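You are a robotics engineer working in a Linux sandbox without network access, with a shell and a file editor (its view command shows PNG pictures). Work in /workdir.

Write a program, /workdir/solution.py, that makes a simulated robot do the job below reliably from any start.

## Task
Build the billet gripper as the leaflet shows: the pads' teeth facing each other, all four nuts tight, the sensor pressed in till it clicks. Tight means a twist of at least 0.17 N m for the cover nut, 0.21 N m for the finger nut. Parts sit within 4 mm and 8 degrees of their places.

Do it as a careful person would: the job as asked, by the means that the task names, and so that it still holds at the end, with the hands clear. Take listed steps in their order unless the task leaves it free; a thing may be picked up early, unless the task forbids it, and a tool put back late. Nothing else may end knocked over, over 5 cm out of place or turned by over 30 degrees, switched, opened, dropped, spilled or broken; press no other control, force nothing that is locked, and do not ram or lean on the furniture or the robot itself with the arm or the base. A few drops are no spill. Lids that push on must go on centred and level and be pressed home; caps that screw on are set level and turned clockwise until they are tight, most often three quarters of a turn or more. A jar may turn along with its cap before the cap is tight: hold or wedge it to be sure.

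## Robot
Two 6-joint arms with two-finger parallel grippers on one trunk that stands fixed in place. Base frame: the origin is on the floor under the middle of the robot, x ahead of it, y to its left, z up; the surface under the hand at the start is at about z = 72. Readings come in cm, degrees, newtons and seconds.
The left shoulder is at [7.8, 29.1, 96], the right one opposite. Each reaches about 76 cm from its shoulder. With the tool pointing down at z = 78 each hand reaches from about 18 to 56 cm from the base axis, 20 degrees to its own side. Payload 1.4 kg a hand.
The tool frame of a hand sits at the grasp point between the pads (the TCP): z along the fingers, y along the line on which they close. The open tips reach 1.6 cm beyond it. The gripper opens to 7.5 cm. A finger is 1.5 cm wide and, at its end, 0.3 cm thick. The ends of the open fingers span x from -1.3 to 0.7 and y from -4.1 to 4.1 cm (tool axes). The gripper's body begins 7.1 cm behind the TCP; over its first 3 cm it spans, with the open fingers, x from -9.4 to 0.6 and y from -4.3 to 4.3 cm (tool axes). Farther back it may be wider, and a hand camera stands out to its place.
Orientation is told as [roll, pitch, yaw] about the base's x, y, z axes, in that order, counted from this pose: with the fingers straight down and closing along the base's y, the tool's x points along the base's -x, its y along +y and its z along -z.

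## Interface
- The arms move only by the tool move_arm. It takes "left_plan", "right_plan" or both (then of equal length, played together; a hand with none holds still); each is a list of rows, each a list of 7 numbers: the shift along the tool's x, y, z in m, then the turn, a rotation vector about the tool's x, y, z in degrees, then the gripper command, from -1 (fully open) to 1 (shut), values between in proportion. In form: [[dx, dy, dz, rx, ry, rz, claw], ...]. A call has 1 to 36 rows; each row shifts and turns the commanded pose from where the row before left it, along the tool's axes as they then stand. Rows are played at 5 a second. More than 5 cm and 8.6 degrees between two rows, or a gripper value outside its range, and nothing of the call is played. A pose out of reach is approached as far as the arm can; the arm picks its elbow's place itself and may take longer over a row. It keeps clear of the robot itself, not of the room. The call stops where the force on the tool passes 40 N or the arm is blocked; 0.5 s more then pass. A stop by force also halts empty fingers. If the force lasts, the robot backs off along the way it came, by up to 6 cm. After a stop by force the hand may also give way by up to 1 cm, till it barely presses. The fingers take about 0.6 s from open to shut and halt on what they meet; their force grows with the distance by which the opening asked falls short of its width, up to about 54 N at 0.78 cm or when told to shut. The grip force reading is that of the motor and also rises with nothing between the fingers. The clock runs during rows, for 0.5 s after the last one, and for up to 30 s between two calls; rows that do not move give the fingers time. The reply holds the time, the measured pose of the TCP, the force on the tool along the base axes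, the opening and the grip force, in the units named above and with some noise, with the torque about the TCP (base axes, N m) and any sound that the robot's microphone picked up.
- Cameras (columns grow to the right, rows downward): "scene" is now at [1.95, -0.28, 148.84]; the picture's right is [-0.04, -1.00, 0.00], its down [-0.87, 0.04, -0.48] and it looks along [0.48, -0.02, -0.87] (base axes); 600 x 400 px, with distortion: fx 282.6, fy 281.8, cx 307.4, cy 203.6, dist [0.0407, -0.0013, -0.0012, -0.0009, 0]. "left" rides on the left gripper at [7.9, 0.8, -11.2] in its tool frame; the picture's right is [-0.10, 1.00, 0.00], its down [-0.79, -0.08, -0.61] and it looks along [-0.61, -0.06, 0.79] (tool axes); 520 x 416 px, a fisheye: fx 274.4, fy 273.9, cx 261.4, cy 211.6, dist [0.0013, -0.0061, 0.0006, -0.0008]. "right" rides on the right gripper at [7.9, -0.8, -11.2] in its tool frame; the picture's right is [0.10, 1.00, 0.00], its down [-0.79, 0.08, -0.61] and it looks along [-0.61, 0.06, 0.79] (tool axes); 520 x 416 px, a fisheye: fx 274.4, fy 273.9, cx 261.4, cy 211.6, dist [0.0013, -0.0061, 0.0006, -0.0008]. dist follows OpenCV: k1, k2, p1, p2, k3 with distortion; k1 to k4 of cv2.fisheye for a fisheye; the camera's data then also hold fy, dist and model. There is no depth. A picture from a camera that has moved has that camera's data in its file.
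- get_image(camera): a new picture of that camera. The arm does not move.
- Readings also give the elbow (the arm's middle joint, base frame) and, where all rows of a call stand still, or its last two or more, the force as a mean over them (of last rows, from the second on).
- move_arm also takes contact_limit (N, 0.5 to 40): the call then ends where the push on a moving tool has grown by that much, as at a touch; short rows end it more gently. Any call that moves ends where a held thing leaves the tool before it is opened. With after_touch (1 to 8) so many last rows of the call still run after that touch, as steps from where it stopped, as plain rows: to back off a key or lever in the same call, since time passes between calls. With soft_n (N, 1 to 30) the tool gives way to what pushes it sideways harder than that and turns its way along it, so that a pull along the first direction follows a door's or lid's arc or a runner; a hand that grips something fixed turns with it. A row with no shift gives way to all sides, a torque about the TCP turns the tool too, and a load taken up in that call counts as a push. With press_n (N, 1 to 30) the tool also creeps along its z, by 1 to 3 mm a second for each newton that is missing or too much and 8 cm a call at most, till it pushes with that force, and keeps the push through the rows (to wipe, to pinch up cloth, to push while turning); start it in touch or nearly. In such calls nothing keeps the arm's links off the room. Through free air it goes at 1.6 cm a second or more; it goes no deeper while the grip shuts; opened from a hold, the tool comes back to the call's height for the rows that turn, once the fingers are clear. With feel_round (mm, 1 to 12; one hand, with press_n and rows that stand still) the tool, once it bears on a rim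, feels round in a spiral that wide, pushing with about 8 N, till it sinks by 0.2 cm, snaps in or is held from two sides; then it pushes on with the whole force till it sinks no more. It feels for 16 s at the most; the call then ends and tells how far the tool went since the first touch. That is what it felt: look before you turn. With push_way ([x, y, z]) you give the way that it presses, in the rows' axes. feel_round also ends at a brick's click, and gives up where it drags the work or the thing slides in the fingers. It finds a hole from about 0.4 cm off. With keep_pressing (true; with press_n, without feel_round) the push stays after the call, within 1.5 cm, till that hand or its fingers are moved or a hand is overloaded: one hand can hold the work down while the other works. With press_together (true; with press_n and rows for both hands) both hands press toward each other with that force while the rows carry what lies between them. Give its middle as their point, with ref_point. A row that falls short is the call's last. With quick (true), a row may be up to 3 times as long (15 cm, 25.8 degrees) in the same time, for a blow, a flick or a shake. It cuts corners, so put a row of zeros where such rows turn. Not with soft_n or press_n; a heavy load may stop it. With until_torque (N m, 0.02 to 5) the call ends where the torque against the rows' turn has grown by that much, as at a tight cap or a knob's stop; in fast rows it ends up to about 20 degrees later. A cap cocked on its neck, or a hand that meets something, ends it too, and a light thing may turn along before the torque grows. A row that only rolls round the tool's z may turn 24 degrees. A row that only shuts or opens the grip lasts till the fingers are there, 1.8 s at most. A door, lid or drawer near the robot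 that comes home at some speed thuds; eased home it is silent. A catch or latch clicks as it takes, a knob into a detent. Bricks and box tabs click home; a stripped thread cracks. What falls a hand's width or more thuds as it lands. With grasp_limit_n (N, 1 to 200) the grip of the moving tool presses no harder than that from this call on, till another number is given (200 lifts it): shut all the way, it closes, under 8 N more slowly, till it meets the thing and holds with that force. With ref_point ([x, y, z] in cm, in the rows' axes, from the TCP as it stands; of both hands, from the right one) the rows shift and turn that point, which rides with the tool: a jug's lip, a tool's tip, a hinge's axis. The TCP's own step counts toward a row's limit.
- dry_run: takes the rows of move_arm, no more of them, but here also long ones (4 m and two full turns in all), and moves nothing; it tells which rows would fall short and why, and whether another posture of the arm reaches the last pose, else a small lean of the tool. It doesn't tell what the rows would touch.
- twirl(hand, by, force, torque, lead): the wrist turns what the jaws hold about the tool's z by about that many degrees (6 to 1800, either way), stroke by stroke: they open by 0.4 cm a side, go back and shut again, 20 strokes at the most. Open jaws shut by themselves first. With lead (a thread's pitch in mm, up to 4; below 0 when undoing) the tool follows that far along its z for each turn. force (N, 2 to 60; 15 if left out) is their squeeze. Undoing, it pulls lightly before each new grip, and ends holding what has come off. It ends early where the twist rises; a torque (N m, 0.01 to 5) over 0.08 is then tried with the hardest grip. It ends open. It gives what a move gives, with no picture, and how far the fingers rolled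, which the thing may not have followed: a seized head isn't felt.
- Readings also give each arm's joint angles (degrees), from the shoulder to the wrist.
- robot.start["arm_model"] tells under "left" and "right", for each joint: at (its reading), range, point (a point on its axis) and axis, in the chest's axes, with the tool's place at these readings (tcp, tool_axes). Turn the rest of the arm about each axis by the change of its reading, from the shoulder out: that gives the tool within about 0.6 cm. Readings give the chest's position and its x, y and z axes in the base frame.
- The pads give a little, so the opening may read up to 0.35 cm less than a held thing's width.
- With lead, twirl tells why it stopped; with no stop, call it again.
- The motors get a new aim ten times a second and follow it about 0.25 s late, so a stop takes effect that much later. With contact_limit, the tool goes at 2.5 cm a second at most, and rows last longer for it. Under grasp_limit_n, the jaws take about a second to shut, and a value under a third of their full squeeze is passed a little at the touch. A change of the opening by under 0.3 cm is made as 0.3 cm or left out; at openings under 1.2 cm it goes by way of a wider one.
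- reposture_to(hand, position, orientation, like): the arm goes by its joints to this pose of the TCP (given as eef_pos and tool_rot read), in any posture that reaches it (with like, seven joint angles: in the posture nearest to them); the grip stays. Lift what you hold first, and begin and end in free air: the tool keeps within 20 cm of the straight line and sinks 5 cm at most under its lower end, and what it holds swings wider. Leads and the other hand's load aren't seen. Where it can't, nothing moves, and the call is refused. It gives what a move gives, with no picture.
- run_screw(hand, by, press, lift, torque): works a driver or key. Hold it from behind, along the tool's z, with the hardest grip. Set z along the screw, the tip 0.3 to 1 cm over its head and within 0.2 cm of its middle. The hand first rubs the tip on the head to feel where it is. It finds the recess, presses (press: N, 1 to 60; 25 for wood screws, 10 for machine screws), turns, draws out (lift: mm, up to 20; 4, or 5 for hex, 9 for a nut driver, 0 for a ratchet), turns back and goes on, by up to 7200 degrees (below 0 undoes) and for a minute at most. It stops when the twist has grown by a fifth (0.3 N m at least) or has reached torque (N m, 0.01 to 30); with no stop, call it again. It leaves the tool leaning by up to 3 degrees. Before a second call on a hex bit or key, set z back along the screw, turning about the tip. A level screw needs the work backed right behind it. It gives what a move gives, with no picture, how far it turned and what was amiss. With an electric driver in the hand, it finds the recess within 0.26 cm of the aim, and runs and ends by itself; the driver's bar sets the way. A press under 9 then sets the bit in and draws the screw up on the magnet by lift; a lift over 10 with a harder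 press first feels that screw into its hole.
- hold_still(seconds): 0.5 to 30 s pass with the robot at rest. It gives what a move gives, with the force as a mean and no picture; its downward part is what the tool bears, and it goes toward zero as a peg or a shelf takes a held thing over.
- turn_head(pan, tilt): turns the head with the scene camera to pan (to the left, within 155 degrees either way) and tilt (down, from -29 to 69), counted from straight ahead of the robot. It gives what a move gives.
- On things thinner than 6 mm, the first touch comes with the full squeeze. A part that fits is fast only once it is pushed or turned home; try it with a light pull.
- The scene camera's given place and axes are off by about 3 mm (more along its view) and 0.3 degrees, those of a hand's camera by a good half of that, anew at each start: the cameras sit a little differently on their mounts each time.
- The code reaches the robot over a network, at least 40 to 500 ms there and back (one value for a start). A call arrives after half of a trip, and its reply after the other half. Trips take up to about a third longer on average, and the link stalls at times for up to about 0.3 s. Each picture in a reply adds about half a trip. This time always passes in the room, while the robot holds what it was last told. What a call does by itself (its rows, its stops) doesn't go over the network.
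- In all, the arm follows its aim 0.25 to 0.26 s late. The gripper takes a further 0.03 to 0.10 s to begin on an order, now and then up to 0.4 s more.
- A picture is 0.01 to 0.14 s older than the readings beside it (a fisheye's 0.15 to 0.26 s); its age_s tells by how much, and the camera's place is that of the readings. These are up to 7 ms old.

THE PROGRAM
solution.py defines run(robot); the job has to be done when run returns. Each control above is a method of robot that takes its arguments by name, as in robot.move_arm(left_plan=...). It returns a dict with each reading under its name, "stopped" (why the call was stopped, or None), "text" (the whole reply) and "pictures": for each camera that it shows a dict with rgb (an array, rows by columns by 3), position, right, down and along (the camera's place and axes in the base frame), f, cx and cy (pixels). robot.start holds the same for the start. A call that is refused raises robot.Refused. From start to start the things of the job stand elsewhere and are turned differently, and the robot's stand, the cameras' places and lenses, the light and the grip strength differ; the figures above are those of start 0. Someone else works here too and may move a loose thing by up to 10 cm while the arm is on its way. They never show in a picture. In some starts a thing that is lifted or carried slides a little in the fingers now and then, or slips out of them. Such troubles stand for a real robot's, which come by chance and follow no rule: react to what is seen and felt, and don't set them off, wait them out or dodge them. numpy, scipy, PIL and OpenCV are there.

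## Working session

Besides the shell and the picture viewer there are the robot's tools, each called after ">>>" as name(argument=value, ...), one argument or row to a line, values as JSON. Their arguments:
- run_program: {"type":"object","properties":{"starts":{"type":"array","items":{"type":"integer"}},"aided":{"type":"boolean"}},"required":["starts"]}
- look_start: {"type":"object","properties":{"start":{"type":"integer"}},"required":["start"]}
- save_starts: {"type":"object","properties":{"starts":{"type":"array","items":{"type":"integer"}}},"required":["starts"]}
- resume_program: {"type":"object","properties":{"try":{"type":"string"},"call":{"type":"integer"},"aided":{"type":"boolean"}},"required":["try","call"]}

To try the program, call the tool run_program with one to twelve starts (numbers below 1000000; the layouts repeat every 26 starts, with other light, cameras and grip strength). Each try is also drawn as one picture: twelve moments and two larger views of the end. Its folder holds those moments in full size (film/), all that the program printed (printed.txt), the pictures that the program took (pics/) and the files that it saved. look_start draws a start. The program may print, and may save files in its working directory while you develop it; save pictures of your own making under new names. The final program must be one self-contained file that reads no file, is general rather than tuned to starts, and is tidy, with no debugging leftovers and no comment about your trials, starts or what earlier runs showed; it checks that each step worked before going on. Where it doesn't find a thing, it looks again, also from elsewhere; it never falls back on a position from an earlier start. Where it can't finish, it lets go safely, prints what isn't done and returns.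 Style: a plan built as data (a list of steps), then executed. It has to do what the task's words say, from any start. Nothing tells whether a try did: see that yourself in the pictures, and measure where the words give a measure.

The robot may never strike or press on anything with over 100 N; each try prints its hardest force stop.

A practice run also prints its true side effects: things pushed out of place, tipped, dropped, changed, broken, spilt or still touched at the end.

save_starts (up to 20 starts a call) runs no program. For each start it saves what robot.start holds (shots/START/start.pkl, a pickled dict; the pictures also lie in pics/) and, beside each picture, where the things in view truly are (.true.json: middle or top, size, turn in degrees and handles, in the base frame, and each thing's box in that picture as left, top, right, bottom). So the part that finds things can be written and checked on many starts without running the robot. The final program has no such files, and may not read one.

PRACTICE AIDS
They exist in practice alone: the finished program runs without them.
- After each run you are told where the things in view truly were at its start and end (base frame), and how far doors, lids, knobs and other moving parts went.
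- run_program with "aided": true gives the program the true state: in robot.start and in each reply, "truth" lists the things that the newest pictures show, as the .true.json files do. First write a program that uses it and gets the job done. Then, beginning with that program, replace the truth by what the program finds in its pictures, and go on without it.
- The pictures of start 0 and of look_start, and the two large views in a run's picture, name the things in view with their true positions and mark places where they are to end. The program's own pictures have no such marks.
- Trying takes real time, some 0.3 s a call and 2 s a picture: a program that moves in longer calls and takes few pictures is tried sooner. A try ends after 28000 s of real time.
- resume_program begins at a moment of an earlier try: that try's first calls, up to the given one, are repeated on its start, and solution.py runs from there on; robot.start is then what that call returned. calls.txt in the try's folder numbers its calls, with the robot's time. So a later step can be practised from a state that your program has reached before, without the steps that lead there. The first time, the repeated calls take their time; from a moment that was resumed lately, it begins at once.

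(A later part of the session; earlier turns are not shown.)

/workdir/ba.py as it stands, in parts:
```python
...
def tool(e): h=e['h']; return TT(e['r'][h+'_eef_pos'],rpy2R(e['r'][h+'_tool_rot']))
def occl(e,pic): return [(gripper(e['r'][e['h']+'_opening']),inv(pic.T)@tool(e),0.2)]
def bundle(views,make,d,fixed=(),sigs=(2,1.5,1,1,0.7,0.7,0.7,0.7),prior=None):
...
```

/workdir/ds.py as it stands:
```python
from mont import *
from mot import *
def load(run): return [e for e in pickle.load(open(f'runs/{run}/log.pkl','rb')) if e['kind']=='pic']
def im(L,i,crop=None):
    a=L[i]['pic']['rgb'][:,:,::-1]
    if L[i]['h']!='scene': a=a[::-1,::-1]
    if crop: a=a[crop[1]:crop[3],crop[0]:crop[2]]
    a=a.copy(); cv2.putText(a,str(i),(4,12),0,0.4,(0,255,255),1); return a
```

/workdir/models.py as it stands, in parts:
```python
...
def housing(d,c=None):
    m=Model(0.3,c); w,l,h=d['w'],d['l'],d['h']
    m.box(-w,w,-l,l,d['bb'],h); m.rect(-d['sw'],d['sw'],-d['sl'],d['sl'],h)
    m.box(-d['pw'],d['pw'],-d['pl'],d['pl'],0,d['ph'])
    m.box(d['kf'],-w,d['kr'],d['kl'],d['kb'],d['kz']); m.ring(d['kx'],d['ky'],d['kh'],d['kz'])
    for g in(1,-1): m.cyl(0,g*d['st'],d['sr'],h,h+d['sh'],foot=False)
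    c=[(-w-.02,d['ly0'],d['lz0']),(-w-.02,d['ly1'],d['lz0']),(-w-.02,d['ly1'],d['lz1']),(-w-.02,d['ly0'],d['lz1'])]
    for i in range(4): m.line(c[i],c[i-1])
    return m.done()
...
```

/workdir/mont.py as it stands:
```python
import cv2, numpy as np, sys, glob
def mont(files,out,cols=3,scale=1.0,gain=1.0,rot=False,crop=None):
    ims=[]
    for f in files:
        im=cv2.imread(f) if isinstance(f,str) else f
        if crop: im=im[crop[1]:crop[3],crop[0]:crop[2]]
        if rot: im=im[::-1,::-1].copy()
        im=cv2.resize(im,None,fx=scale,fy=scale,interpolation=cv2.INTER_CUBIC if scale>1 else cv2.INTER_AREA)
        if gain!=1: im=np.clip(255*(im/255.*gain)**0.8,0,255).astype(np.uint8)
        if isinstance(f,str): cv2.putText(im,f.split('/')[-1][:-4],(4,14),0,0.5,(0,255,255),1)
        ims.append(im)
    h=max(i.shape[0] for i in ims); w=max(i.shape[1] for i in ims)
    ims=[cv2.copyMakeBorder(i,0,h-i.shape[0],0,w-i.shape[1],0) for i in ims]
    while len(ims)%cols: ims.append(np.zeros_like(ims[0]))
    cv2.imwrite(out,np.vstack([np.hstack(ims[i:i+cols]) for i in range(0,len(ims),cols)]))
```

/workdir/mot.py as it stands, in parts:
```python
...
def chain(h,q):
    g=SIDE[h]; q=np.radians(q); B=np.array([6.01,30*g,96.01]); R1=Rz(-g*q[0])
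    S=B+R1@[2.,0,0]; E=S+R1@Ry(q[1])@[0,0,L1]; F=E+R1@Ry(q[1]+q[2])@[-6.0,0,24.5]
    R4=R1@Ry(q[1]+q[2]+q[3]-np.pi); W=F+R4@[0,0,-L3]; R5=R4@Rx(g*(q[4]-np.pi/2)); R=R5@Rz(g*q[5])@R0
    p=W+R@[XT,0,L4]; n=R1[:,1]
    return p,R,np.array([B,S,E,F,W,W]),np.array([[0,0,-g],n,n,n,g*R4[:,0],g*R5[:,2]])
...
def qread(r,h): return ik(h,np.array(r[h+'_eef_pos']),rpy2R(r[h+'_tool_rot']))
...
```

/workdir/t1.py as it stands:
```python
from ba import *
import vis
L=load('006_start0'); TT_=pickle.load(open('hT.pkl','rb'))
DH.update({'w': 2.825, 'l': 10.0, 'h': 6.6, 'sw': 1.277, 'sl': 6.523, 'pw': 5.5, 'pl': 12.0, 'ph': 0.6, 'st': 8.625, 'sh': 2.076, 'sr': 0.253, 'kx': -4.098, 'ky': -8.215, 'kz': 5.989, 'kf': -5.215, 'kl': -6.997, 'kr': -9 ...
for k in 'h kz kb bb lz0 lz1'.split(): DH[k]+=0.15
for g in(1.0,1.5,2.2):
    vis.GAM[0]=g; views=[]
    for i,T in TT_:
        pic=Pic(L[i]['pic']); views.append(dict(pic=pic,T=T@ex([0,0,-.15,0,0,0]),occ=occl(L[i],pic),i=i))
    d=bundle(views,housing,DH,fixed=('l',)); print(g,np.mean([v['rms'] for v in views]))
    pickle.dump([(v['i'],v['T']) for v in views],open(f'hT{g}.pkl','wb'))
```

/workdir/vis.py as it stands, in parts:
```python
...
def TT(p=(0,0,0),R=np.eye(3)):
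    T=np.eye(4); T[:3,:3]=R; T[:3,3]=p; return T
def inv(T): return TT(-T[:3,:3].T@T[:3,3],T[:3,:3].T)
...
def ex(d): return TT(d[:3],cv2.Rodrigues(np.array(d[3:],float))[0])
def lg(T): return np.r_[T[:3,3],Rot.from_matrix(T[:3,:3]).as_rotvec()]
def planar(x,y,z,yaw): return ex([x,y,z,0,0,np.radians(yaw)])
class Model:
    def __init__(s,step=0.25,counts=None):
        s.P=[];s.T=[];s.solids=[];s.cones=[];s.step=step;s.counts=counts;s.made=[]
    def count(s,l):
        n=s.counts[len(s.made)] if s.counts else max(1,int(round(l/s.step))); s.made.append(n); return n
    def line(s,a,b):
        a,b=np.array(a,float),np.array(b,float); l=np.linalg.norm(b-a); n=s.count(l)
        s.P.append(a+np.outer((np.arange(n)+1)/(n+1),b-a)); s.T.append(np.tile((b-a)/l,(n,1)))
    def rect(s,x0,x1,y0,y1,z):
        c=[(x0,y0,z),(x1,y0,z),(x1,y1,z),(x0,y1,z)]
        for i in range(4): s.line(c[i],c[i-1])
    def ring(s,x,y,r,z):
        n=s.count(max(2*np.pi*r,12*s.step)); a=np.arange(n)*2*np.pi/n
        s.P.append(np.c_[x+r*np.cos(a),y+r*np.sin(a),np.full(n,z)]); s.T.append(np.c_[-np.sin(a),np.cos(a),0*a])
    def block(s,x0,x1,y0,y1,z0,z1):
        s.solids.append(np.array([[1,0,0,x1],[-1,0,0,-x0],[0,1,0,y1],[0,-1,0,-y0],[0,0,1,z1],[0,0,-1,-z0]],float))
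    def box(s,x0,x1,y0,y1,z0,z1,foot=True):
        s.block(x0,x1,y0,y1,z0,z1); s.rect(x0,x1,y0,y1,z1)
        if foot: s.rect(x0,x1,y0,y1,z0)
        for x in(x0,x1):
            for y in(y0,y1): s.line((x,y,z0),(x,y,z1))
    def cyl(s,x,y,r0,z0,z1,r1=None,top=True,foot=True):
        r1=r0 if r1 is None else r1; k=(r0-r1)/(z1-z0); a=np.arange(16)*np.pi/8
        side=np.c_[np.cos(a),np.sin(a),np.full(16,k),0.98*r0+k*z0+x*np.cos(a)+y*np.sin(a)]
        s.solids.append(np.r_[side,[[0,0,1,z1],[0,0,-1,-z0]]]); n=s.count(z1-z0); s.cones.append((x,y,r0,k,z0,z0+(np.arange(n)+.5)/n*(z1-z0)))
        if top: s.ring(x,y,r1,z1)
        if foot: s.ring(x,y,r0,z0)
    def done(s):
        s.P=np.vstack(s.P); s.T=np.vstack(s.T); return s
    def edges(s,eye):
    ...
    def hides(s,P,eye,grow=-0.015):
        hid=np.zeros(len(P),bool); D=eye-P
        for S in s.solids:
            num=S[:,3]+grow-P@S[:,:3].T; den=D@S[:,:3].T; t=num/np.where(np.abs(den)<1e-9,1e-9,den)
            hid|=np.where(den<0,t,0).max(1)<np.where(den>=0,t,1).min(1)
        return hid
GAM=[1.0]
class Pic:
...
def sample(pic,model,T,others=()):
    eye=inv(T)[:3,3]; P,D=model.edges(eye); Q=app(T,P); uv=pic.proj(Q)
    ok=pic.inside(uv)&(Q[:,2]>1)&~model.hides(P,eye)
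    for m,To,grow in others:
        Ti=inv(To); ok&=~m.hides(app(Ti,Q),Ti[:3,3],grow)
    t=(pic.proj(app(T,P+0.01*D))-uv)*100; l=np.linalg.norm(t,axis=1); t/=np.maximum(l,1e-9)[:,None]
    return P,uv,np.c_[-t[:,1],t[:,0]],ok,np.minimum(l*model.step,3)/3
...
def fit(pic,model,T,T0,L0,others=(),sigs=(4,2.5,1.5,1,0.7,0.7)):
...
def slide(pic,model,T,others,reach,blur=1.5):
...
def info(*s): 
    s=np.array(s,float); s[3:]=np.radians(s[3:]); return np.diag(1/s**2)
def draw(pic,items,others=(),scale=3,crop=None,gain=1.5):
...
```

```bash
cd /workdir; python3 - <<'E'
s=open('vis.py').read()
s=s.replace("GAM=[1.0]","GAM=[1.8]")
s=s.replace("s.P=[];s.T=[];","s.P=[];s.T=[];s.N=[];")
s=s.replace("def line(s,a,b):","def line(s,a,b,faces=np.zeros(6)):").replace("s.T.append(np.tile((b-a)/l,(n,1)))","s.T.append(np.tile((b-a)/l,(n,1))); s.N.append(np.tile(faces,(n,1)))")
s=s.replace("""    def rect(s,x0,x1,y0,y1,z):
        c=[(x0,y0,z),(x1,y0,z),(x1,y1,z),(x0,y1,z)]
        for i in range(4): s.line(c[i],c[i-1])""","""    def rect(s,x0,x1,y0,y1,z,outline=0):
        c=[(x0,y0,z),(x1,y0,z),(x1,y1,z),(x0,y1,z)]
        for i,n in enumerate([(-1,0),(0,-1),(1,0),(0,1)]): s.line(c[i],c[i-1],[*n,0,0,0,outline])""")
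s=s.replace("s.T.append(np.c_[-np.sin(a),np.cos(a),0*a])","s.T.append(np.c_[-np.sin(a),np.cos(a),0*a]); s.N.append(np.zeros((n,6)))")
s=s.replace("s.T=np.vstack(s.T); return s","s.T=np.vstack(s.T); s.N=np.vstack(s.N); return s")
s=s.replace("~model.hides(P,eye)\n","~model.hides(P,eye)\n    V=eye-model.P; ok[:len(V)]&=(V*model.N[:,:3]).sum(1)*(V*model.N[:,3:]).sum(1)<=0\n")
open('vis.py','w').write(s)
s=open('models.py').read()
s=s.replace("m.box(-d['pw'],d['pw'],-d['pl'],d['pl'],0,d['ph'])","b=(-d['pw'],d['pw'],-d['pl'],d['pl']); m.block(*b,0,d['ph']); m.rect(*b,d['ph'],1); m.rect(*b,0,-1)")
open('models.py','w').write(s)
E
sed -i 's/for g in(1.0,1.5,2.2)/for g in(1.3,1.8)/' t1.py; python3 t1.py | grep -v sd
cat > t2.py <<'E'
from ba import *
from scipy.optimize import least_squares
L=load('006_start0'); V=pickle.load(open('hT1.8.pkl','rb'))
D=[]
for i,T in V:
    e=L[i]; h=e['h']; pic=Pic(e['pic']); To=tool(e); q=qread(e['r'],h); mount=inv(To)@pic.T
    qc=ik(h,*e['cmd'][h]); D.append((h,q,mount,T,qc-q))
for h in SIDE:
    M=np.array([lg(inv(D[0][2] if h=='left' else D[-1][2])@d[2]) for d in D if d[0]==h]); print('mount sd',M.std(0)*[1,1,1,57,57,57])
def grav(h,q):
    p,R,P,A=chain(h,q); g=np.array([0,0,-1.]); tau=np.zeros(6)
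    for last,c,m in((1,(P[1]+P[2])/2,1.3),(2,(P[2]+P[3])/2,1.0),(3,(P[3]+P[4])/2,0.45),(4,P[4],0.4),(5,P[4]+R@[0,0,7],0.75)):
        for j in range(last+1): tau[j]+=A[j]@np.cross(c-P[j],g)*m*9.81/100
    return tau
def model(x,use):
    H=planar(x[0],x[1],72,x[2]); r=[]
    for h,q,mount,T,dq in D:
        k=3+24*(h=='right'); off=x[k:k+6]+use[0]*x[k+6:k+12]*grav(h,q)+use[1]*x[k+12:k+18]*np.tanh(dq/.2)
        C=TT(*fk(h,q+off))@mount@ex(x[k+18:k+24]*[1,1,1,.01745,.01745,.01745]); e=lg(inv(T)@inv(C)@H); r.append(e*[1,1,1,57.3,57.3,57.3])
    return np.array(r)
pr=np.r_[100,100,100,np.tile(np.r_[[3]*6,[3]*6,[1]*6,[.15]*3,[.15]*3],2)]
for use in((0,0),(1,0),(0,1),(1,1)):
    s=least_squares(lambda x:np.r_[(model(x,use)/[.05,.05,.05,.15,.15,.15]).ravel(),(x-np.r_[51,-1,0,np.zeros(48)])/pr],np.r_[51,-1,0,np.zeros(48)])
    print(use,s.x[:3],'rms',model(s.x,use).std(0)); print(s.x[3:].reshape(2,24))
E
python3 t2.py
```

```text
{'w': 2.814, 'l': 10.0, 'h': 6.454, 'sw': 1.291, 'sl': 6.548, 'pw': 5.478, 'pl': 11.983, 'ph': 0.576, 'st': 8.624, 'sh': 2.08, 'sr': 0.234, 'kx': -4.09, 'ky': -8.226, 'kz': 5.837, 'kf': -5.194, 'kl': -7.02, 'kr': -9.416, 'kb': 3.917, 'kh': 0.619, 'bb': 1.91, 'ly0': 2.983, 'ly1': 9.057, 'lz0': 2.709, 'lz1': 4.455}
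1.3 0.27250151328403943
{'w': 2.814, 'l': 10.0, 'h': 6.457, 'sw': 1.299, 'sl': 6.558, 'pw': 5.488, 'pl': 11.995, 'ph': 0.573, 'st': 8.624, 'sh': 2.087, 'sr': 0.228, 'kx': -4.094, 'ky': -8.225, 'kz': 5.842, 'kf': -5.192, 'kl': -7.024, 'kr': -9.414, 'kb': 3.918, 'kh': 0.632, 'bb': 1.919, 'ly0': 2.99, 'ly1': 9.05, 'lz0': 2.722, 'lz1': 4.45}
1.8 0.26928633761167314
mount sd [0.03 0.02 0.03 0.05 0.03 0.03]
mount sd [0.03 0.03 0.05 0.04 0.03 0.03]
(0, 0) [51.03 -1.28 -0.35] rms [0.09 0.13 0.06 0.17 0.1  0.19]
[[ 0.92  0.02  0.44 -1.8   0.68 -2.82  0.   -0.   -0.   -0.    0.   -0.    0.    0.    0.    0.    0.   -0.    0.07  0.16 -0.07  0.09 -0.02 -0.02]
 [-0.    0.25  0.1  -0.77  0.25 -1.2   0.   -0.   -0.    0.    0.   -0.    0.   -0.    0.    0.   -0.    0.    0.24 -0.1  -0.39 -0.1  -0.24 -0.25]]
(1, 0) [50.85 -1.21 -0.25] rms [0.09 0.11 0.05 0.15 0.12 0.2 ]
[[ 1.   -1.51  1.23 -1.79  0.7  -2.67  0.    0.07 -0.04  0.38  0.75  0.   -0.   -0.   -0.    0.   -0.   -0.    0.07 -0.05  0.12  0.03  0.05  0.03]
 [ 0.15 -1.13  0.89 -0.73  0.16 -1.18  0.    0.08 -0.1   0.57  0.19  0.   -0.    0.   -0.   -0.    0.   -0.    0.27 -0.32 -0.2  -0.09 -0.32 -0.32]]
(0, 1) [51.25 -1.19 -0.16] rms [0.04 0.05 0.04 0.15 0.08 0.11]
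[[ 0.8   0.42  0.08 -1.89  0.7  -2.81 -0.   -0.   -0.    0.   -0.    0.   -0.22 -0.02 -0.01 -0.02 -0.06 -0.03  0.08  0.27 -0.16  0.12 -0.   -0.02]
 [-0.11  0.73 -0.43 -0.79  0.21 -1.45  0.    0.    0.   -0.    0.    0.   -0.22 -0.03 -0.03 -0.08 -0.07 -0.03  0.23  0.04 -0.42 -0.09 -0.21 -0.23]]
(1, 1) [51.2  -1.14 -0.09] rms [0.04 0.04 0.04 0.13 0.08 0.1 ]
[[ 0.79 -0.26 -0.04 -1.8   0.69 -2.77 -0.    0.03  0.05  0.27  0.76  0.   -0.22 -0.03  0.    0.01 -0.05 -0.03  0.08  0.14 -0.04  0.02  0.04  0.02]
 [-0.03  0.24 -0.56 -0.65  0.19 -1.45  0.    0.03 -0.    0.41  0.15  0.   -0.21 -0.04 -0.03 -0.05 -0.08 -0.02  0.24 -0.11 -0.29 -0.09 -0.23 -0.25]]
```

```bash
cd /workdir; cat >> t2.py <<'E'
x=s.x
def camT(e):
    h=e['h']; pic=Pic(e['pic']); q=qread(e['r'],h); dq=ik(h,*e['cmd'][h])-q; k=3+24*(h=='right')
    return TT(*fk(h,q+x[k:k+6]+x[k+6:k+12]*grav(h,q)+x[k+12:k+18]*np.tanh(dq/.2)))@inv(tool(e))@pic.T@ex(x[k+18:k+24]*[1,1,1,.01745,.01745,.01745])
pickle.dump({i:camT(e) for i,e in enumerate(L) if e['h']!='scene'},open('camT.pkl','wb'))
E
python3 t2.py >/dev/null
cat >> models.py <<'E'
def piston(d,c=None):
    m=Model(0.15,c); m.cyl(0,0,d['r'],0,d['z1']); m.cyl(0,0,d['r'],d['z1'],d['z2'],d['r2'],foot=False,top=False); m.cyl(0,0,d['rr'],d['z2'],d['h'],foot=False); return m.done()
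def cover(d,c=None):
    m=Model(0.25,c); m.box(-d['l'],d['l'],-d['w'],d['w'],0,d['h']); m.ring(0,0,d['rc'],d['h'])
    for g in(1,-1): m.ring(g*d['st'],0,d['rs'],d['h']); m.rect(g*d['wc']-d['wl'],g*d['wc']+d['wl'],-d['ww'],d['ww'],d['h'])
    return m.done()
def slider(d,c=None):
    m=Model(0.15,c); m.box(-d['l'],d['l'],-d['w'],d['w'],0,d['z1']); m.box(d['o2']-d['l2'],d['o2']+d['l2'],-d['w2'],d['w2'],d['z1'],d['z2']); m.box(d['o3']-d['l3'],d['o3']+d['l3'],-d['w3'],d['w3'],d['z2'],d['z3']); m.cyl(d['o4'],0,d['r'],d['z3'],d['h'],foot=False); return m.done()
def finger(d,c=None):
    m=Model(0.2,c); m.box(-d['w'],d['w'],d['y1'],d['y0'],0,d['h']); m.rect(-d['s'],d['s'],d['c']-d['sy'],d['c']+d['sy'],d['h'])
    m.box(-d['w2'],d['w2'],d['y2'],d['y1'],0,d['h2']); m.box(-d['w3'],d['w3'],d['y3'],d['y2'],0,d['h3'])
    for k in('p1','p2'): m.cyl(0,d[k],d['pr'],d['h3'],d['ph'],foot=False)
    return m.done()
def pad(d,c=None):
    m=Model(0.15,c); m.box(d['x0'],d['x1'],-d['l'],d['l'],0,d['h'])
    for g in(1,-1): m.ring(d['hx'],g*d['hy'],d['hr'],d['h'])
    m.block(d['x1'],d['x1']+.25,-d['l'],d['l'],0,d['h']-.1)
    return m.done()
def nut(d,c=None):
    m=Model(0.15,c); m.cyl(0,0,d['r'],0,d['h']); m.ring(0,0,d['hr'],d['h']); return m.done()
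def sensor(d,c=None):
    m=Model(0.12,c); z=[0,d['z1'],d['z2'],d['z3'],d['h']]
    for i in range(4): m.cyl(0,0,d['r%d'%i],z[i],z[i+1])
    return m.done()
def block(d,c=None):
    m=Model(0.2,c); m.box(-d['l'],d['l'],-d['w'],d['w'],0,d['h']); m.ring(0,0,d['r'],d['h']); return m.done()
E
cat > t3.py <<'E'
from ba import *
import sys
L=load('006_start0'); C=pickle.load(open('camT.pkl','rb'))
def lying(x,y,yaw): return planar(x,y,72.8,yaw)@ex([0,0,0,0,np.radians(94),0])@ex([0,0,-2.55,0,0,0])
S={'piston':(piston,dict(r=1.25,z1=1.4,z2=3.0,r2=.6,rr=.6,h=6.8),[(planar(43.3,30.2,72,0),[26,27,28,29,30,32,33,34])],('h',)),
'cover':(cover,dict(l=10,w=2.8,h=1,rc=.7,st=8.6,rs=.36,wc=4,wl=1.55,ww=1.2),[(planar(57,30.2,72,-58),[27,36,37,38,39,40])],('l',)),
'slider':(slider,dict(l=2.45,w=1.25,z1=1.8,o2=0,l2=1.45,w2=1.1,z2=2.8,o3=0,l3=.8,w3=.8,z3=4.2,o4=0,r=.4,h=5.6),[(planar(47.1,-27.3,72,-29),[70,71,72,73,74,76,77,78,79])],('l',)),
'finger':(finger,dict(w=1.4,y0=5.55,y1=2.7,h=1.5,s=.85,sy=.85,c=4.15,w2=1.1,y2=-1.7,h2=1.4,w3=1.1,y3=-5.55,h3=.6,p1=-2.8,p2=-4.7,pr=.24,ph=1.7),[(planar(39,17.6,72,94),[31,32,33,34,35,41,42,44]),(planar(40.1,24.7,72,-99),[26,27,28,30,31,32,33,34,35])],('y0','y3')),
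'pad':(pad,dict(x0=-1.5,x1=1.1,l=1.7,h=1.6,hx=-.3,hy=.95,hr=.3),[(planar(56.7,-36.6,72,-154),[80,81,82,83,84]),(planar(33.6,-4.4,72,-162),[94,95,96,97,98])],('x0','l')),
'cnut':(nut,dict(r=1.2,h=1.4,hr=.35),[(planar(34.5,11.5,72,0),[41,42,43,44,33,35])],('r',)),
'fnut':(nut,dict(r=1.6,h=1.5,hr=.43),[(planar(29.8,-33.5,72,0),[85,86,87,88,89]),(planar(35.8,-32,72,0),[85,86,87,88,89])],('r',)),
'sensor':(sensor,dict(r0=.6,r1=.85,r2=.7,r3=.45,z1=1.8,z2=2.2,z3=4.4,h=5.1),[(lying(28.8,-19.5,-141),[90,91,92,93,94])],('h',)),
'block':(block,dict(l=2.2,w=2.2,h=2,r=.7),[(planar(47.8,-34.2,72,0),[72,74,75,76,77,78,79])],())}
ims=[]
for name in sys.argv[1:]:
    make,d,inst,fixed=S[name]; m=make(d); views=[]
    for To,ids in inst:
        for i in ids:
            e=L[i]; pic=Pic(e['pic']); occ=occl(e,pic); T0=inv(C[i])@To
            s,T=slide(pic,m,T0,occ,8); T,Lm,q,n=fit(pic,m,T,T0,info(.4,.4,.1,.3,.3,2),occ,sigs=(2,1.5,1))
            views.append(dict(pic=pic,T=T,T0=T0,occ=occ,i=i))
    print(name); d=bundle(views,make,d,fixed=fixed,prior=info(.3,.3,.15,.2,.2,1)); m=make(d)
    print([(v['i'],round(float(v['q']),2),lg(inv(v['T0'])@v['T'])[:3].round(2).tolist()) for v in views])
    ims+=[draw(v['pic'],[(m,v['T'])],v['occ'],390) for v in views[:4]]
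mont(ims,'v/a.png',cols=4)
E
python3 t3.py piston cover slider finger | grep -v ' sd'
```

```text
piston
{'r': 1.2, 'z1': 1.006, 'z2': 3.022, 'r2': 1.171, 'rr': 0.594, 'h': 6.8}
[(26, 0.7, [0.59, -0.05, -0.36]), (27, 0.73, [0.69, -0.14, -0.35]), (28, 0.73, [0.61, -0.05, -0.32]), (29, 0.73, [0.65, 0.04, -0.35]), (30, 0.73, [0.63, 0.07, -0.3]), (32, 0.71, [0.67, 0.08, -0.34]), (33, 0.74, [0.66, 0.07, -0.3]), (34, 0.68, [0.65, 0.02, -0.28])]
cover
{'l': 10.0, 'w': 2.785, 'h': 0.812, 'rc': 0.687, 'st': 8.61, 'rs': 0.357, 'wc': 3.953, 'wl': 1.656, 'ww': 1.186}
[(27, 0.71, [0.28, 0.25, 0.04]), (36, 0.72, [0.5, 0.35, -0.05]), (37, 0.74, [0.57, 0.44, -0.18]), (38, 0.76, [0.41, 0.39, -0.0]), (39, 0.76, [0.4, 0.36, -0.02]), (40, 0.75, [0.47, 0.4, -0.05])]
slider
{'l': 2.45, 'w': 1.259, 'z1': 1.742, 'o2': 0.02, 'l2': 1.362, 'w2': 1.044, 'z2': 3.008, 'o3': 0.008, 'l3': 0.766, 'w3': 0.743, 'z3': 4.332, 'o4': -0.038, 'r': 0.299, 'h': 5.606}
[(70, 0.58, [0.68, -0.12, -0.15]), (71, 0.63, [0.46, 0.09, -0.06]), (72, 0.64, [0.59, -0.07, -0.06]), (73, 0.68, [0.52, 0.04, -0.23]), (74, 0.68, [0.55, -0.04, -0.29]), (76, 0.63, [0.66, -0.09, -0.19]), (77, 0.68, [0.57, -0.11, -0.15]), (78, 0.65, [0.55, 0.01, -0.22]), (79, 0.66, [0.53, 0.02, -0.28])]
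finger
{'w': 1.392, 'y0': 5.55, 'y1': 2.414, 'h': 1.449, 's': 0.86, 'sy': 0.859, 'c': 3.957, 'w2': 1.08, 'y2': -1.722, 'h2': 1.425, 'w3': 1.082, 'y3': -5.55, 'h3': 0.498, 'p1': -2.741, 'p2': -4.65, 'pr': 0.225, 'ph': 1.543}
[(31, 0.76, [-0.07, -0.46, -0.1]), (32, 0.75, [0.01, -0.51, -0.09]), (33, 0.71, [-0.05, -0.56, -0.21]), (34, 0.72, [-0.11, -0.47, -0.11]), (35, 0.74, [-0.04, -0.48, -0.15]), (41, 0.73, [-0.12, -0.46, -0.1]), (42, 0.75, [-0.07, -0.44, -0.06]), (44, 0.72, [-0.18, -0.44, -0.07]), (26, 0.71, [-0.16, 0.54, -0.12]), (27, 0.73, [0.02, 0.59, -0.19]), (28, 0.72, [-0.03, 0.52, -0.25]), (30, 0.77, [-0.12, 0.57, -0.12]), (31, 0.74, [-0.03, 0.54, -0.14]), (32, 0.77, [-0.15, 0.44, -0.06]), (33, 0.69, [-0.15, 0.56, -0.2]), (34, 0.72, [-0.01, 0.53, -0.12]), (35, 0.77, [-0.07, 0.54, -0.14])]
```

View /workdir/v/a.png

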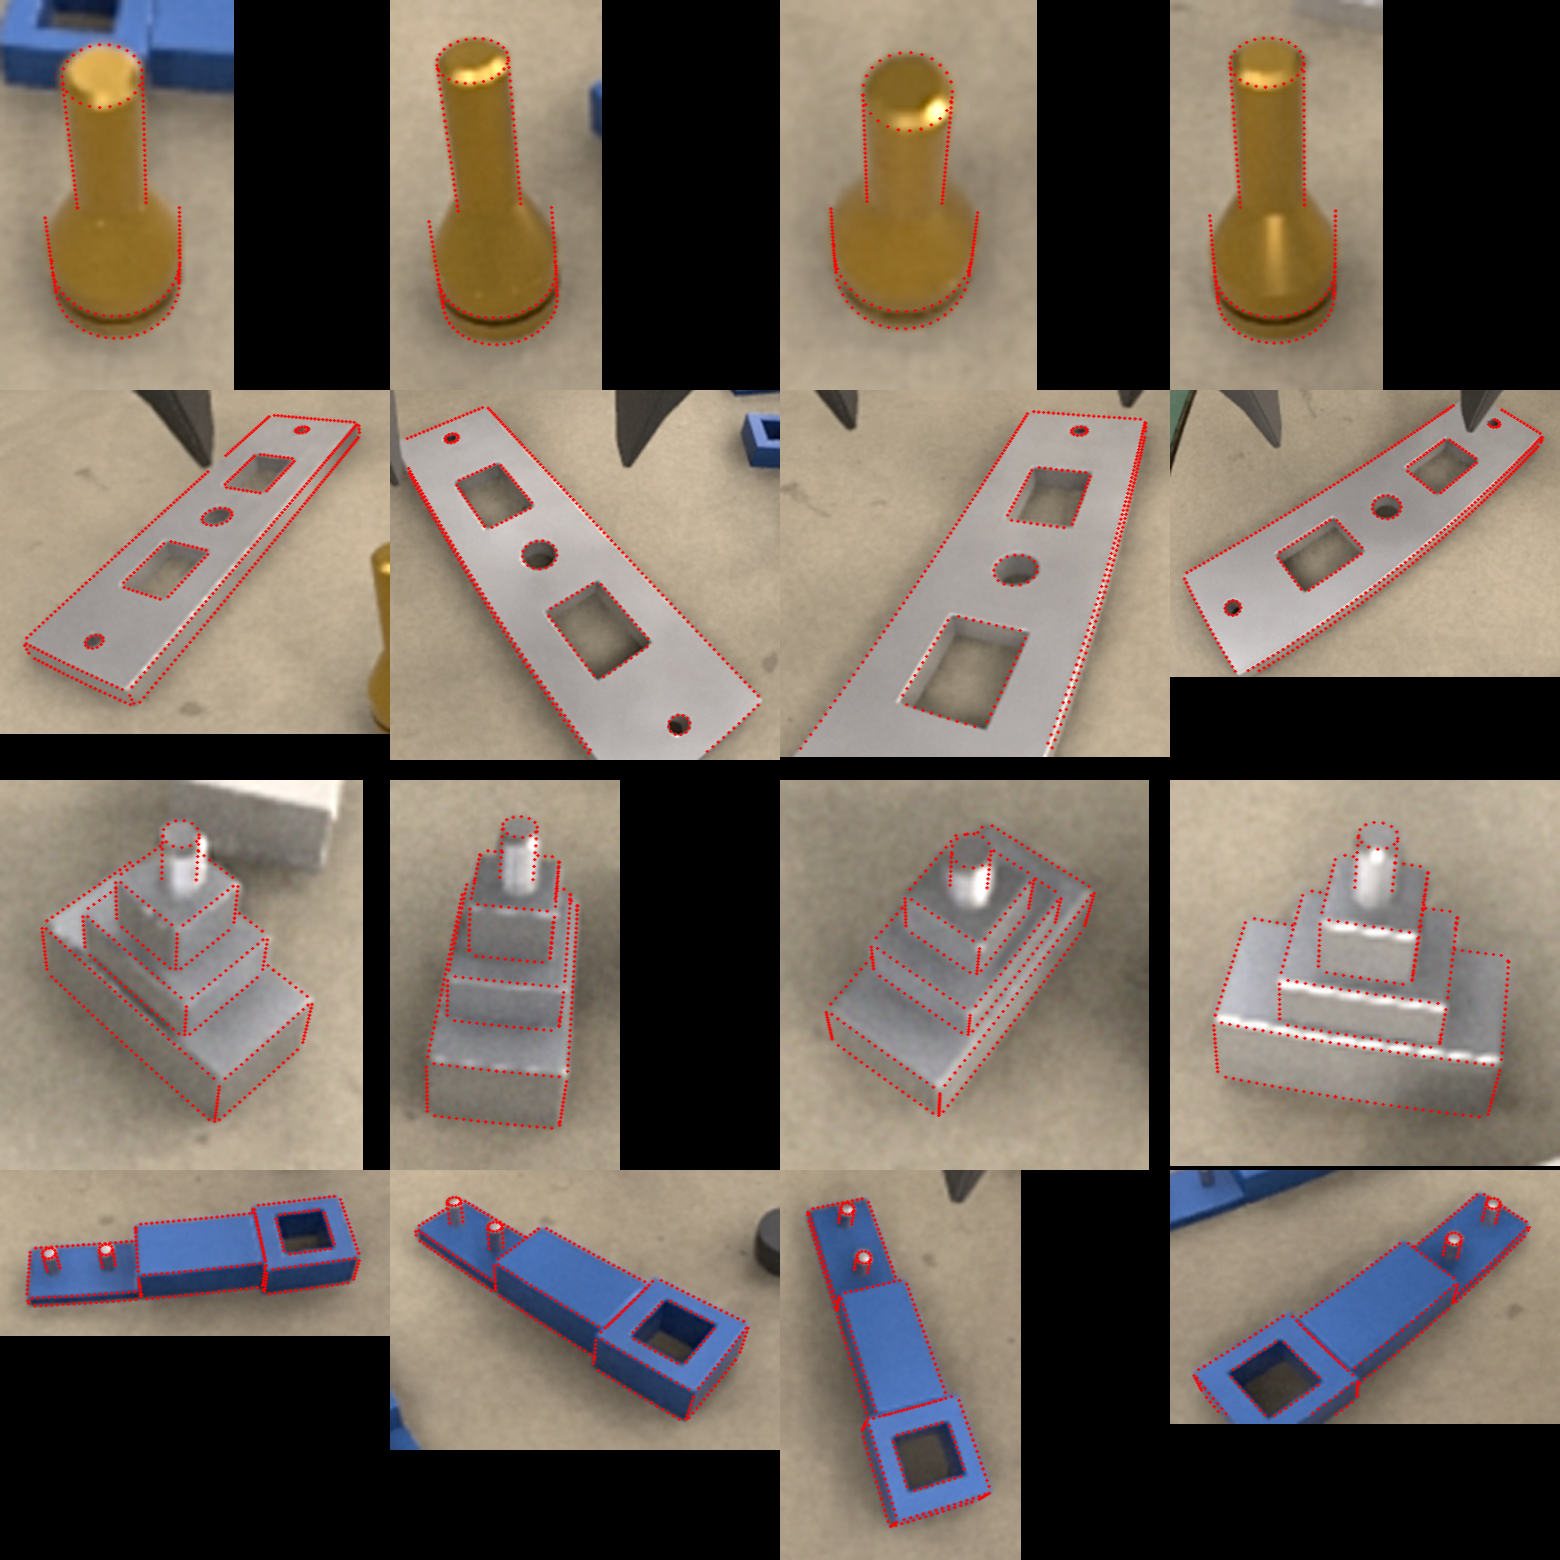

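```bash
cd /workdir; sed -i 's/T0=inv(C\[i\])@To/T0=inv(C[i])@TT([0.55,-0.1,-0.1])@To/' t3.py; python3 t3.py pad cnut fnut sensor block | grep -v ' sd'
```

```text
pad
{'x0': -1.5, 'x1': 1.18, 'l': 1.7, 'h': 1.556, 'hx': -0.411, 'hy': 0.955, 'hr': 0.28}
[(80, 0.78, [0.22, 0.18, -0.08]), (81, 0.79, [0.19, 0.01, -0.08]), (82, 0.75, [0.2, 0.1, -0.18]), (83, 0.79, [0.23, 0.07, -0.09]), (84, 0.79, [0.16, 0.01, -0.17]), (94, 0.77, [0.11, -0.11, 0.04]), (95, 0.78, [0.06, 0.09, 0.15]), (96, 0.78, [0.11, 0.08, 0.04]), (97, 0.79, [0.23, -0.14, 0.08]), (98, 0.79, [0.18, -0.09, 0.07])]
cnut
{'r': 1.2, 'h': 0.956, 'hr': 0.325}
[(41, 0.76, [-0.13, -0.15, 0.01]), (42, 0.74, [0.13, -0.07, 0.06]), (43, 0.71, [0.06, 0.06, -0.07]), (44, 0.76, [0.04, 0.33, 0.03]), (33, 0.78, [0.01, -0.08, -0.06]), (35, 0.75, [-0.22, 0.11, -0.05])]
fnut
{'r': 1.6, 'h': 1.124, 'hr': 0.422}
[(85, 0.78, [-0.17, -0.46, 0.17]), (86, 0.77, [-0.04, -0.3, 0.24]), (87, 0.72, [-0.08, -0.24, 0.06]), (88, 0.77, [-0.18, 0.01, 0.12]), (89, 0.73, [-0.31, -0.1, 0.07]), (85, 0.75, [-0.03, -0.44, 0.08]), (86, 0.74, [0.14, -0.26, 0.15]), (87, 0.75, [0.09, -0.2, -0.01]), (88, 0.72, [0.0, 0.05, 0.11]), (89, 0.73, [-0.15, -0.0, -0.04])]
sensor
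{'r0': 0.87, 'r1': 0.907, 'r2': 0.896, 'r3': 0.55, 'z1': 1.88, 'z2': 2.271, 'z3': 4.472, 'h': 5.1}
[(90, 0.27, [0.05, -0.65, 0.17]), (91, 0.33, [0.05, -0.26, 0.28]), (92, 0.31, [-0.13, -0.44, 0.0]), (93, 0.26, [0.18, -0.63, 0.04]), (94, 0.26, [-0.44, -0.5, -0.46])]
block
{'l': 2.104, 'w': 2.219, 'h': 2.137, 'r': 0.437}
[(72, 0.61, [-0.79, -0.03, -0.01]), (74, 0.58, [-0.84, -0.04, -0.07]), (75, 0.6, [-0.81, -0.07, -0.01]), (76, 0.6, [-0.86, -0.1, -0.04]), (77, 0.6, [-0.84, -0.04, -0.06]), (78, 0.56, [-0.86, 0.0, -0.04]), (79, 0.56, [-0.8, -0.03, -0.02])]
```

View /workdir/v/a.png

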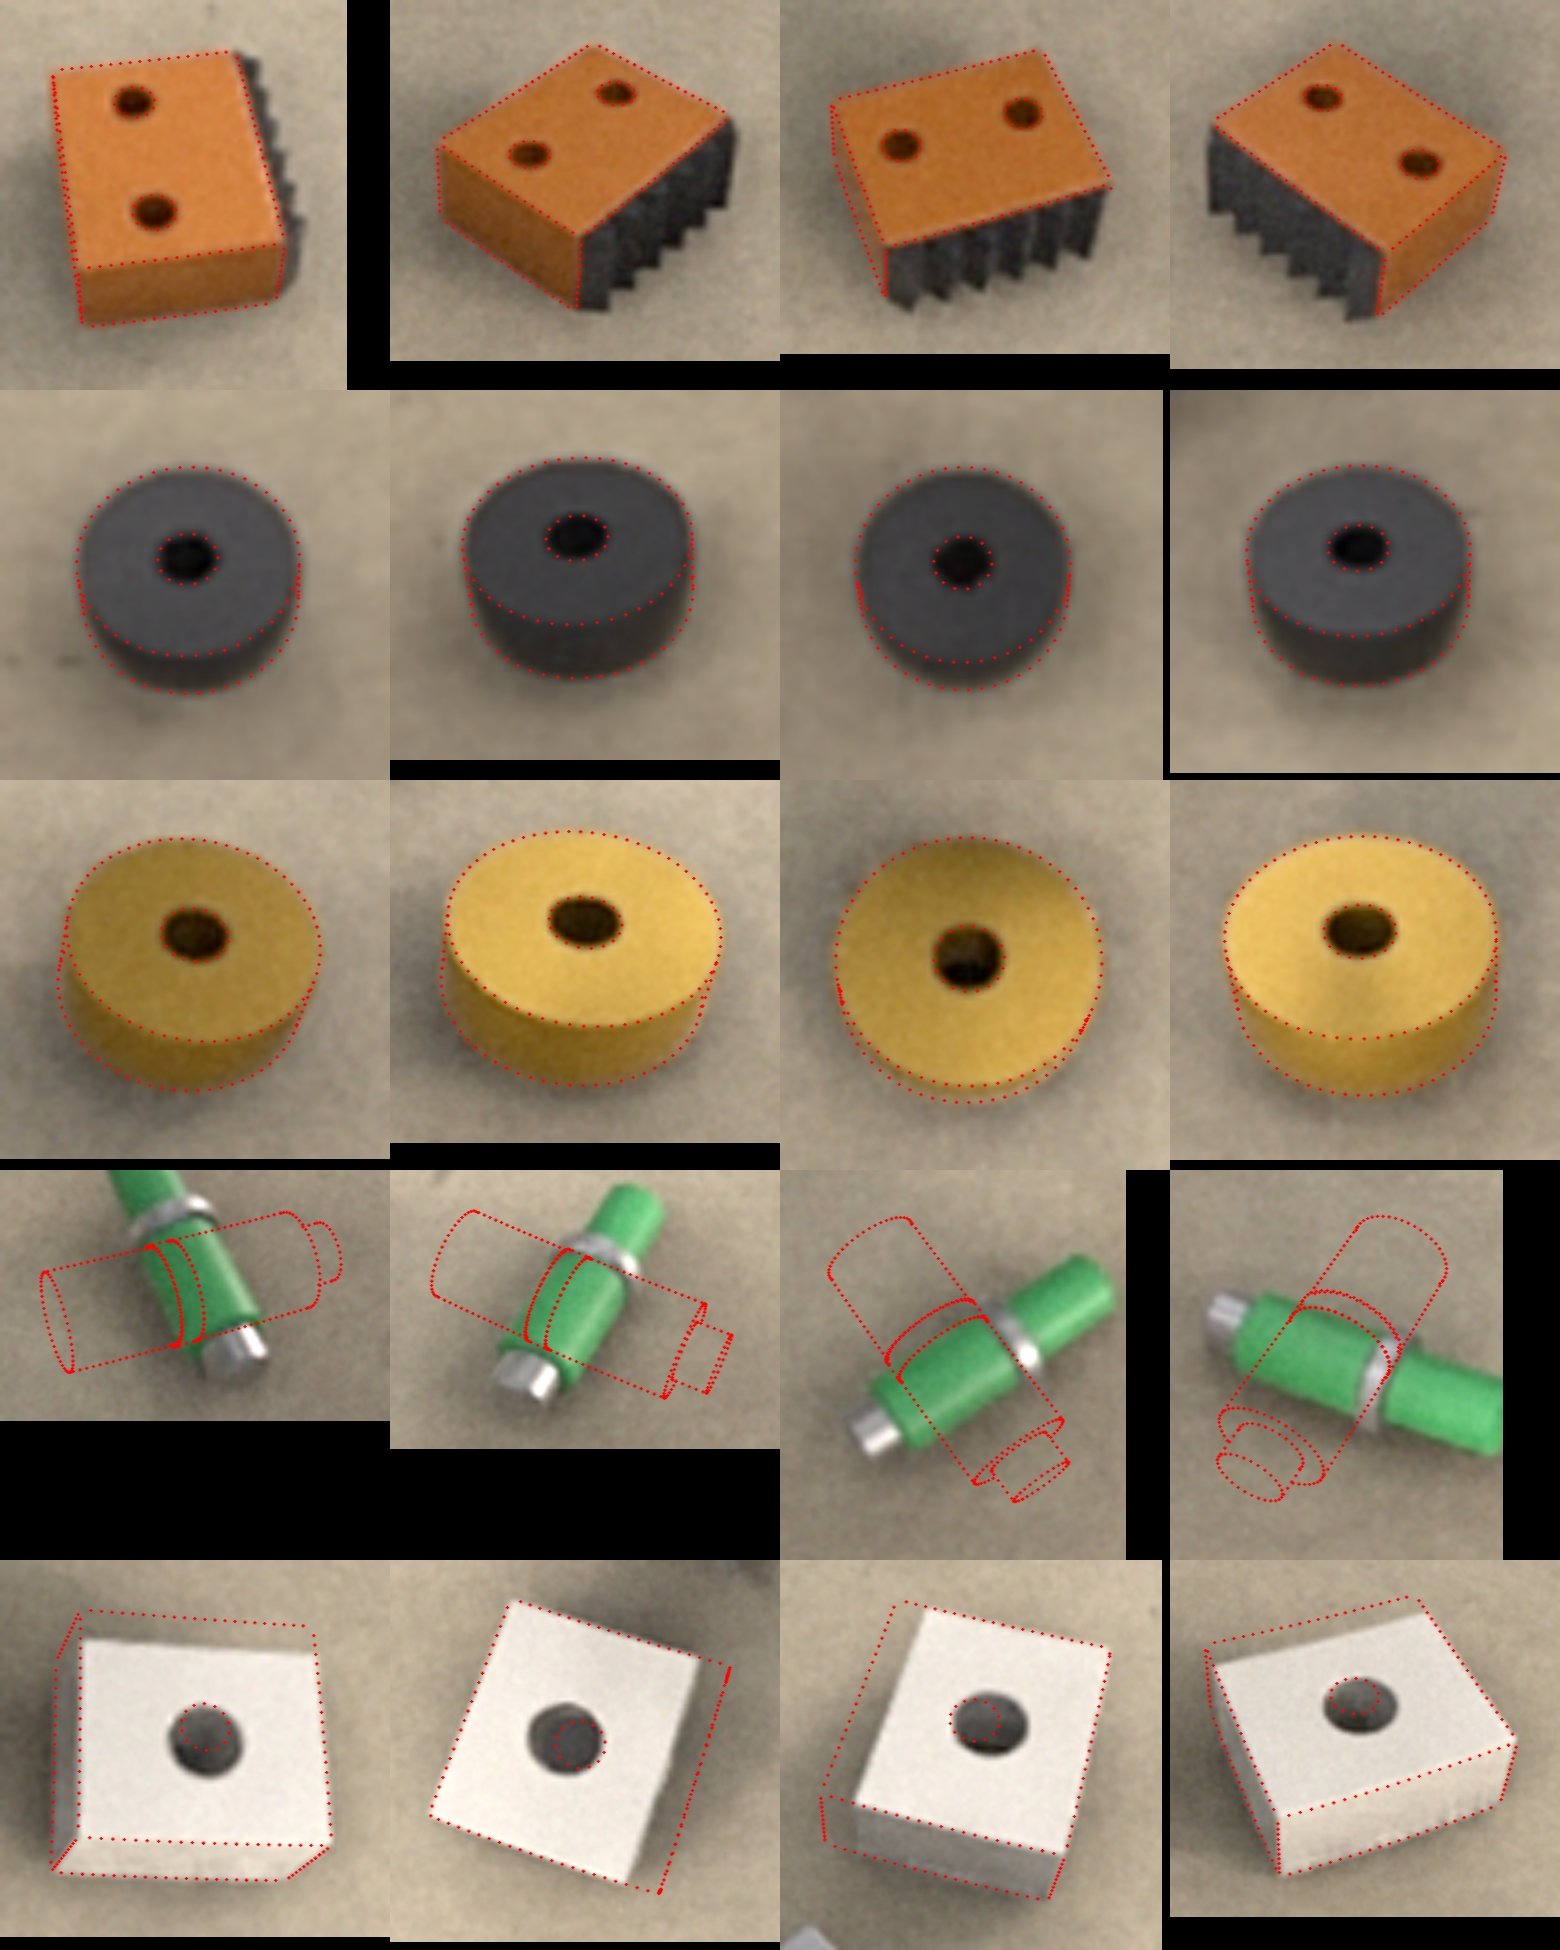

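```bash
cd /workdir; sed -i 's/lying(28.8,-19.5,-141)/lying(28.8,-19.5,-141-90)/; s/dict(l=2.2,w=2.2,h=2,r=.7),\[(planar(47.8,/dict(l=1.8,w=2.2,h=2.1,r=.65),[(planar(46.7,/; s/z1=1.4,z2=3.0,r2=.6/z1=1.2,z2=2.8,r2=.6/' t3.py; sed -i "s/d\['z2'\],d\['r2'\],foot/d['z2'],d['rr'],foot/" models.py;  python3 t3.py piston sensor block | grep -v ' sd'; python3 -c "
from ds import *
a=cv2.imread('runs/004_start0/pics/057_right.png')[::-1,::-1]; b=cv2.imread('runs/004_start0/pics/059_right.png')[::-1,::-1]; L=load('007_start0')
mont([a[170:300,400:520],b[170:300,0:120],im(L,5,(220,240,340,370))],'v/b.png',scale=4,gain=1.5)
cv2.imwrite('v/a.png',np.vstack([cv2.imread('v/a.png')[:,:1440],cv2.imread('v/b.png')]))"
```

```text
piston
{'r': 1.224, 'z1': 1.006, 'z2': 3.775, 'r2': 0.6, 'rr': 0.598, 'h': 6.8}
[(26, 0.69, [0.04, -0.03, -0.37]), (27, 0.73, [0.22, -0.08, -0.33]), (28, 0.69, [0.13, 0.04, -0.35]), (29, 0.72, [0.15, 0.2, -0.32]), (30, 0.7, [0.08, 0.24, -0.31]), (32, 0.72, [0.22, 0.19, -0.3]), (33, 0.74, [0.2, 0.23, -0.31]), (34, 0.71, [0.16, 0.23, -0.25])]
sensor
{'r0': 0.599, 'r1': 0.851, 'r2': 0.707, 'r3': 0.474, 'z1': 1.761, 'z2': 2.139, 'z3': 4.36, 'h': 5.1}
[(90, 0.64, [0.26, 0.26, -0.07]), (91, 0.64, [0.13, 0.06, -0.04]), (92, 0.65, [0.1, 0.14, 0.04]), (93, 0.67, [0.19, -0.02, 0.2]), (94, 0.65, [0.18, 0.09, 0.21])]
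block
{'l': 1.804, 'w': 2.209, 'h': 2.151, 'r': 0.664}
[(72, 0.76, [-0.0, -0.02, 0.03]), (74, 0.78, [-0.04, -0.04, -0.05]), (75, 0.77, [-0.02, -0.06, -0.01]), (76, 0.76, [-0.09, -0.08, 0.01]), (77, 0.78, [-0.05, -0.04, -0.01]), (78, 0.71, [-0.06, -0.04, 0.01]), (79, 0.69, [0.01, -0.05, 0.0])]
```

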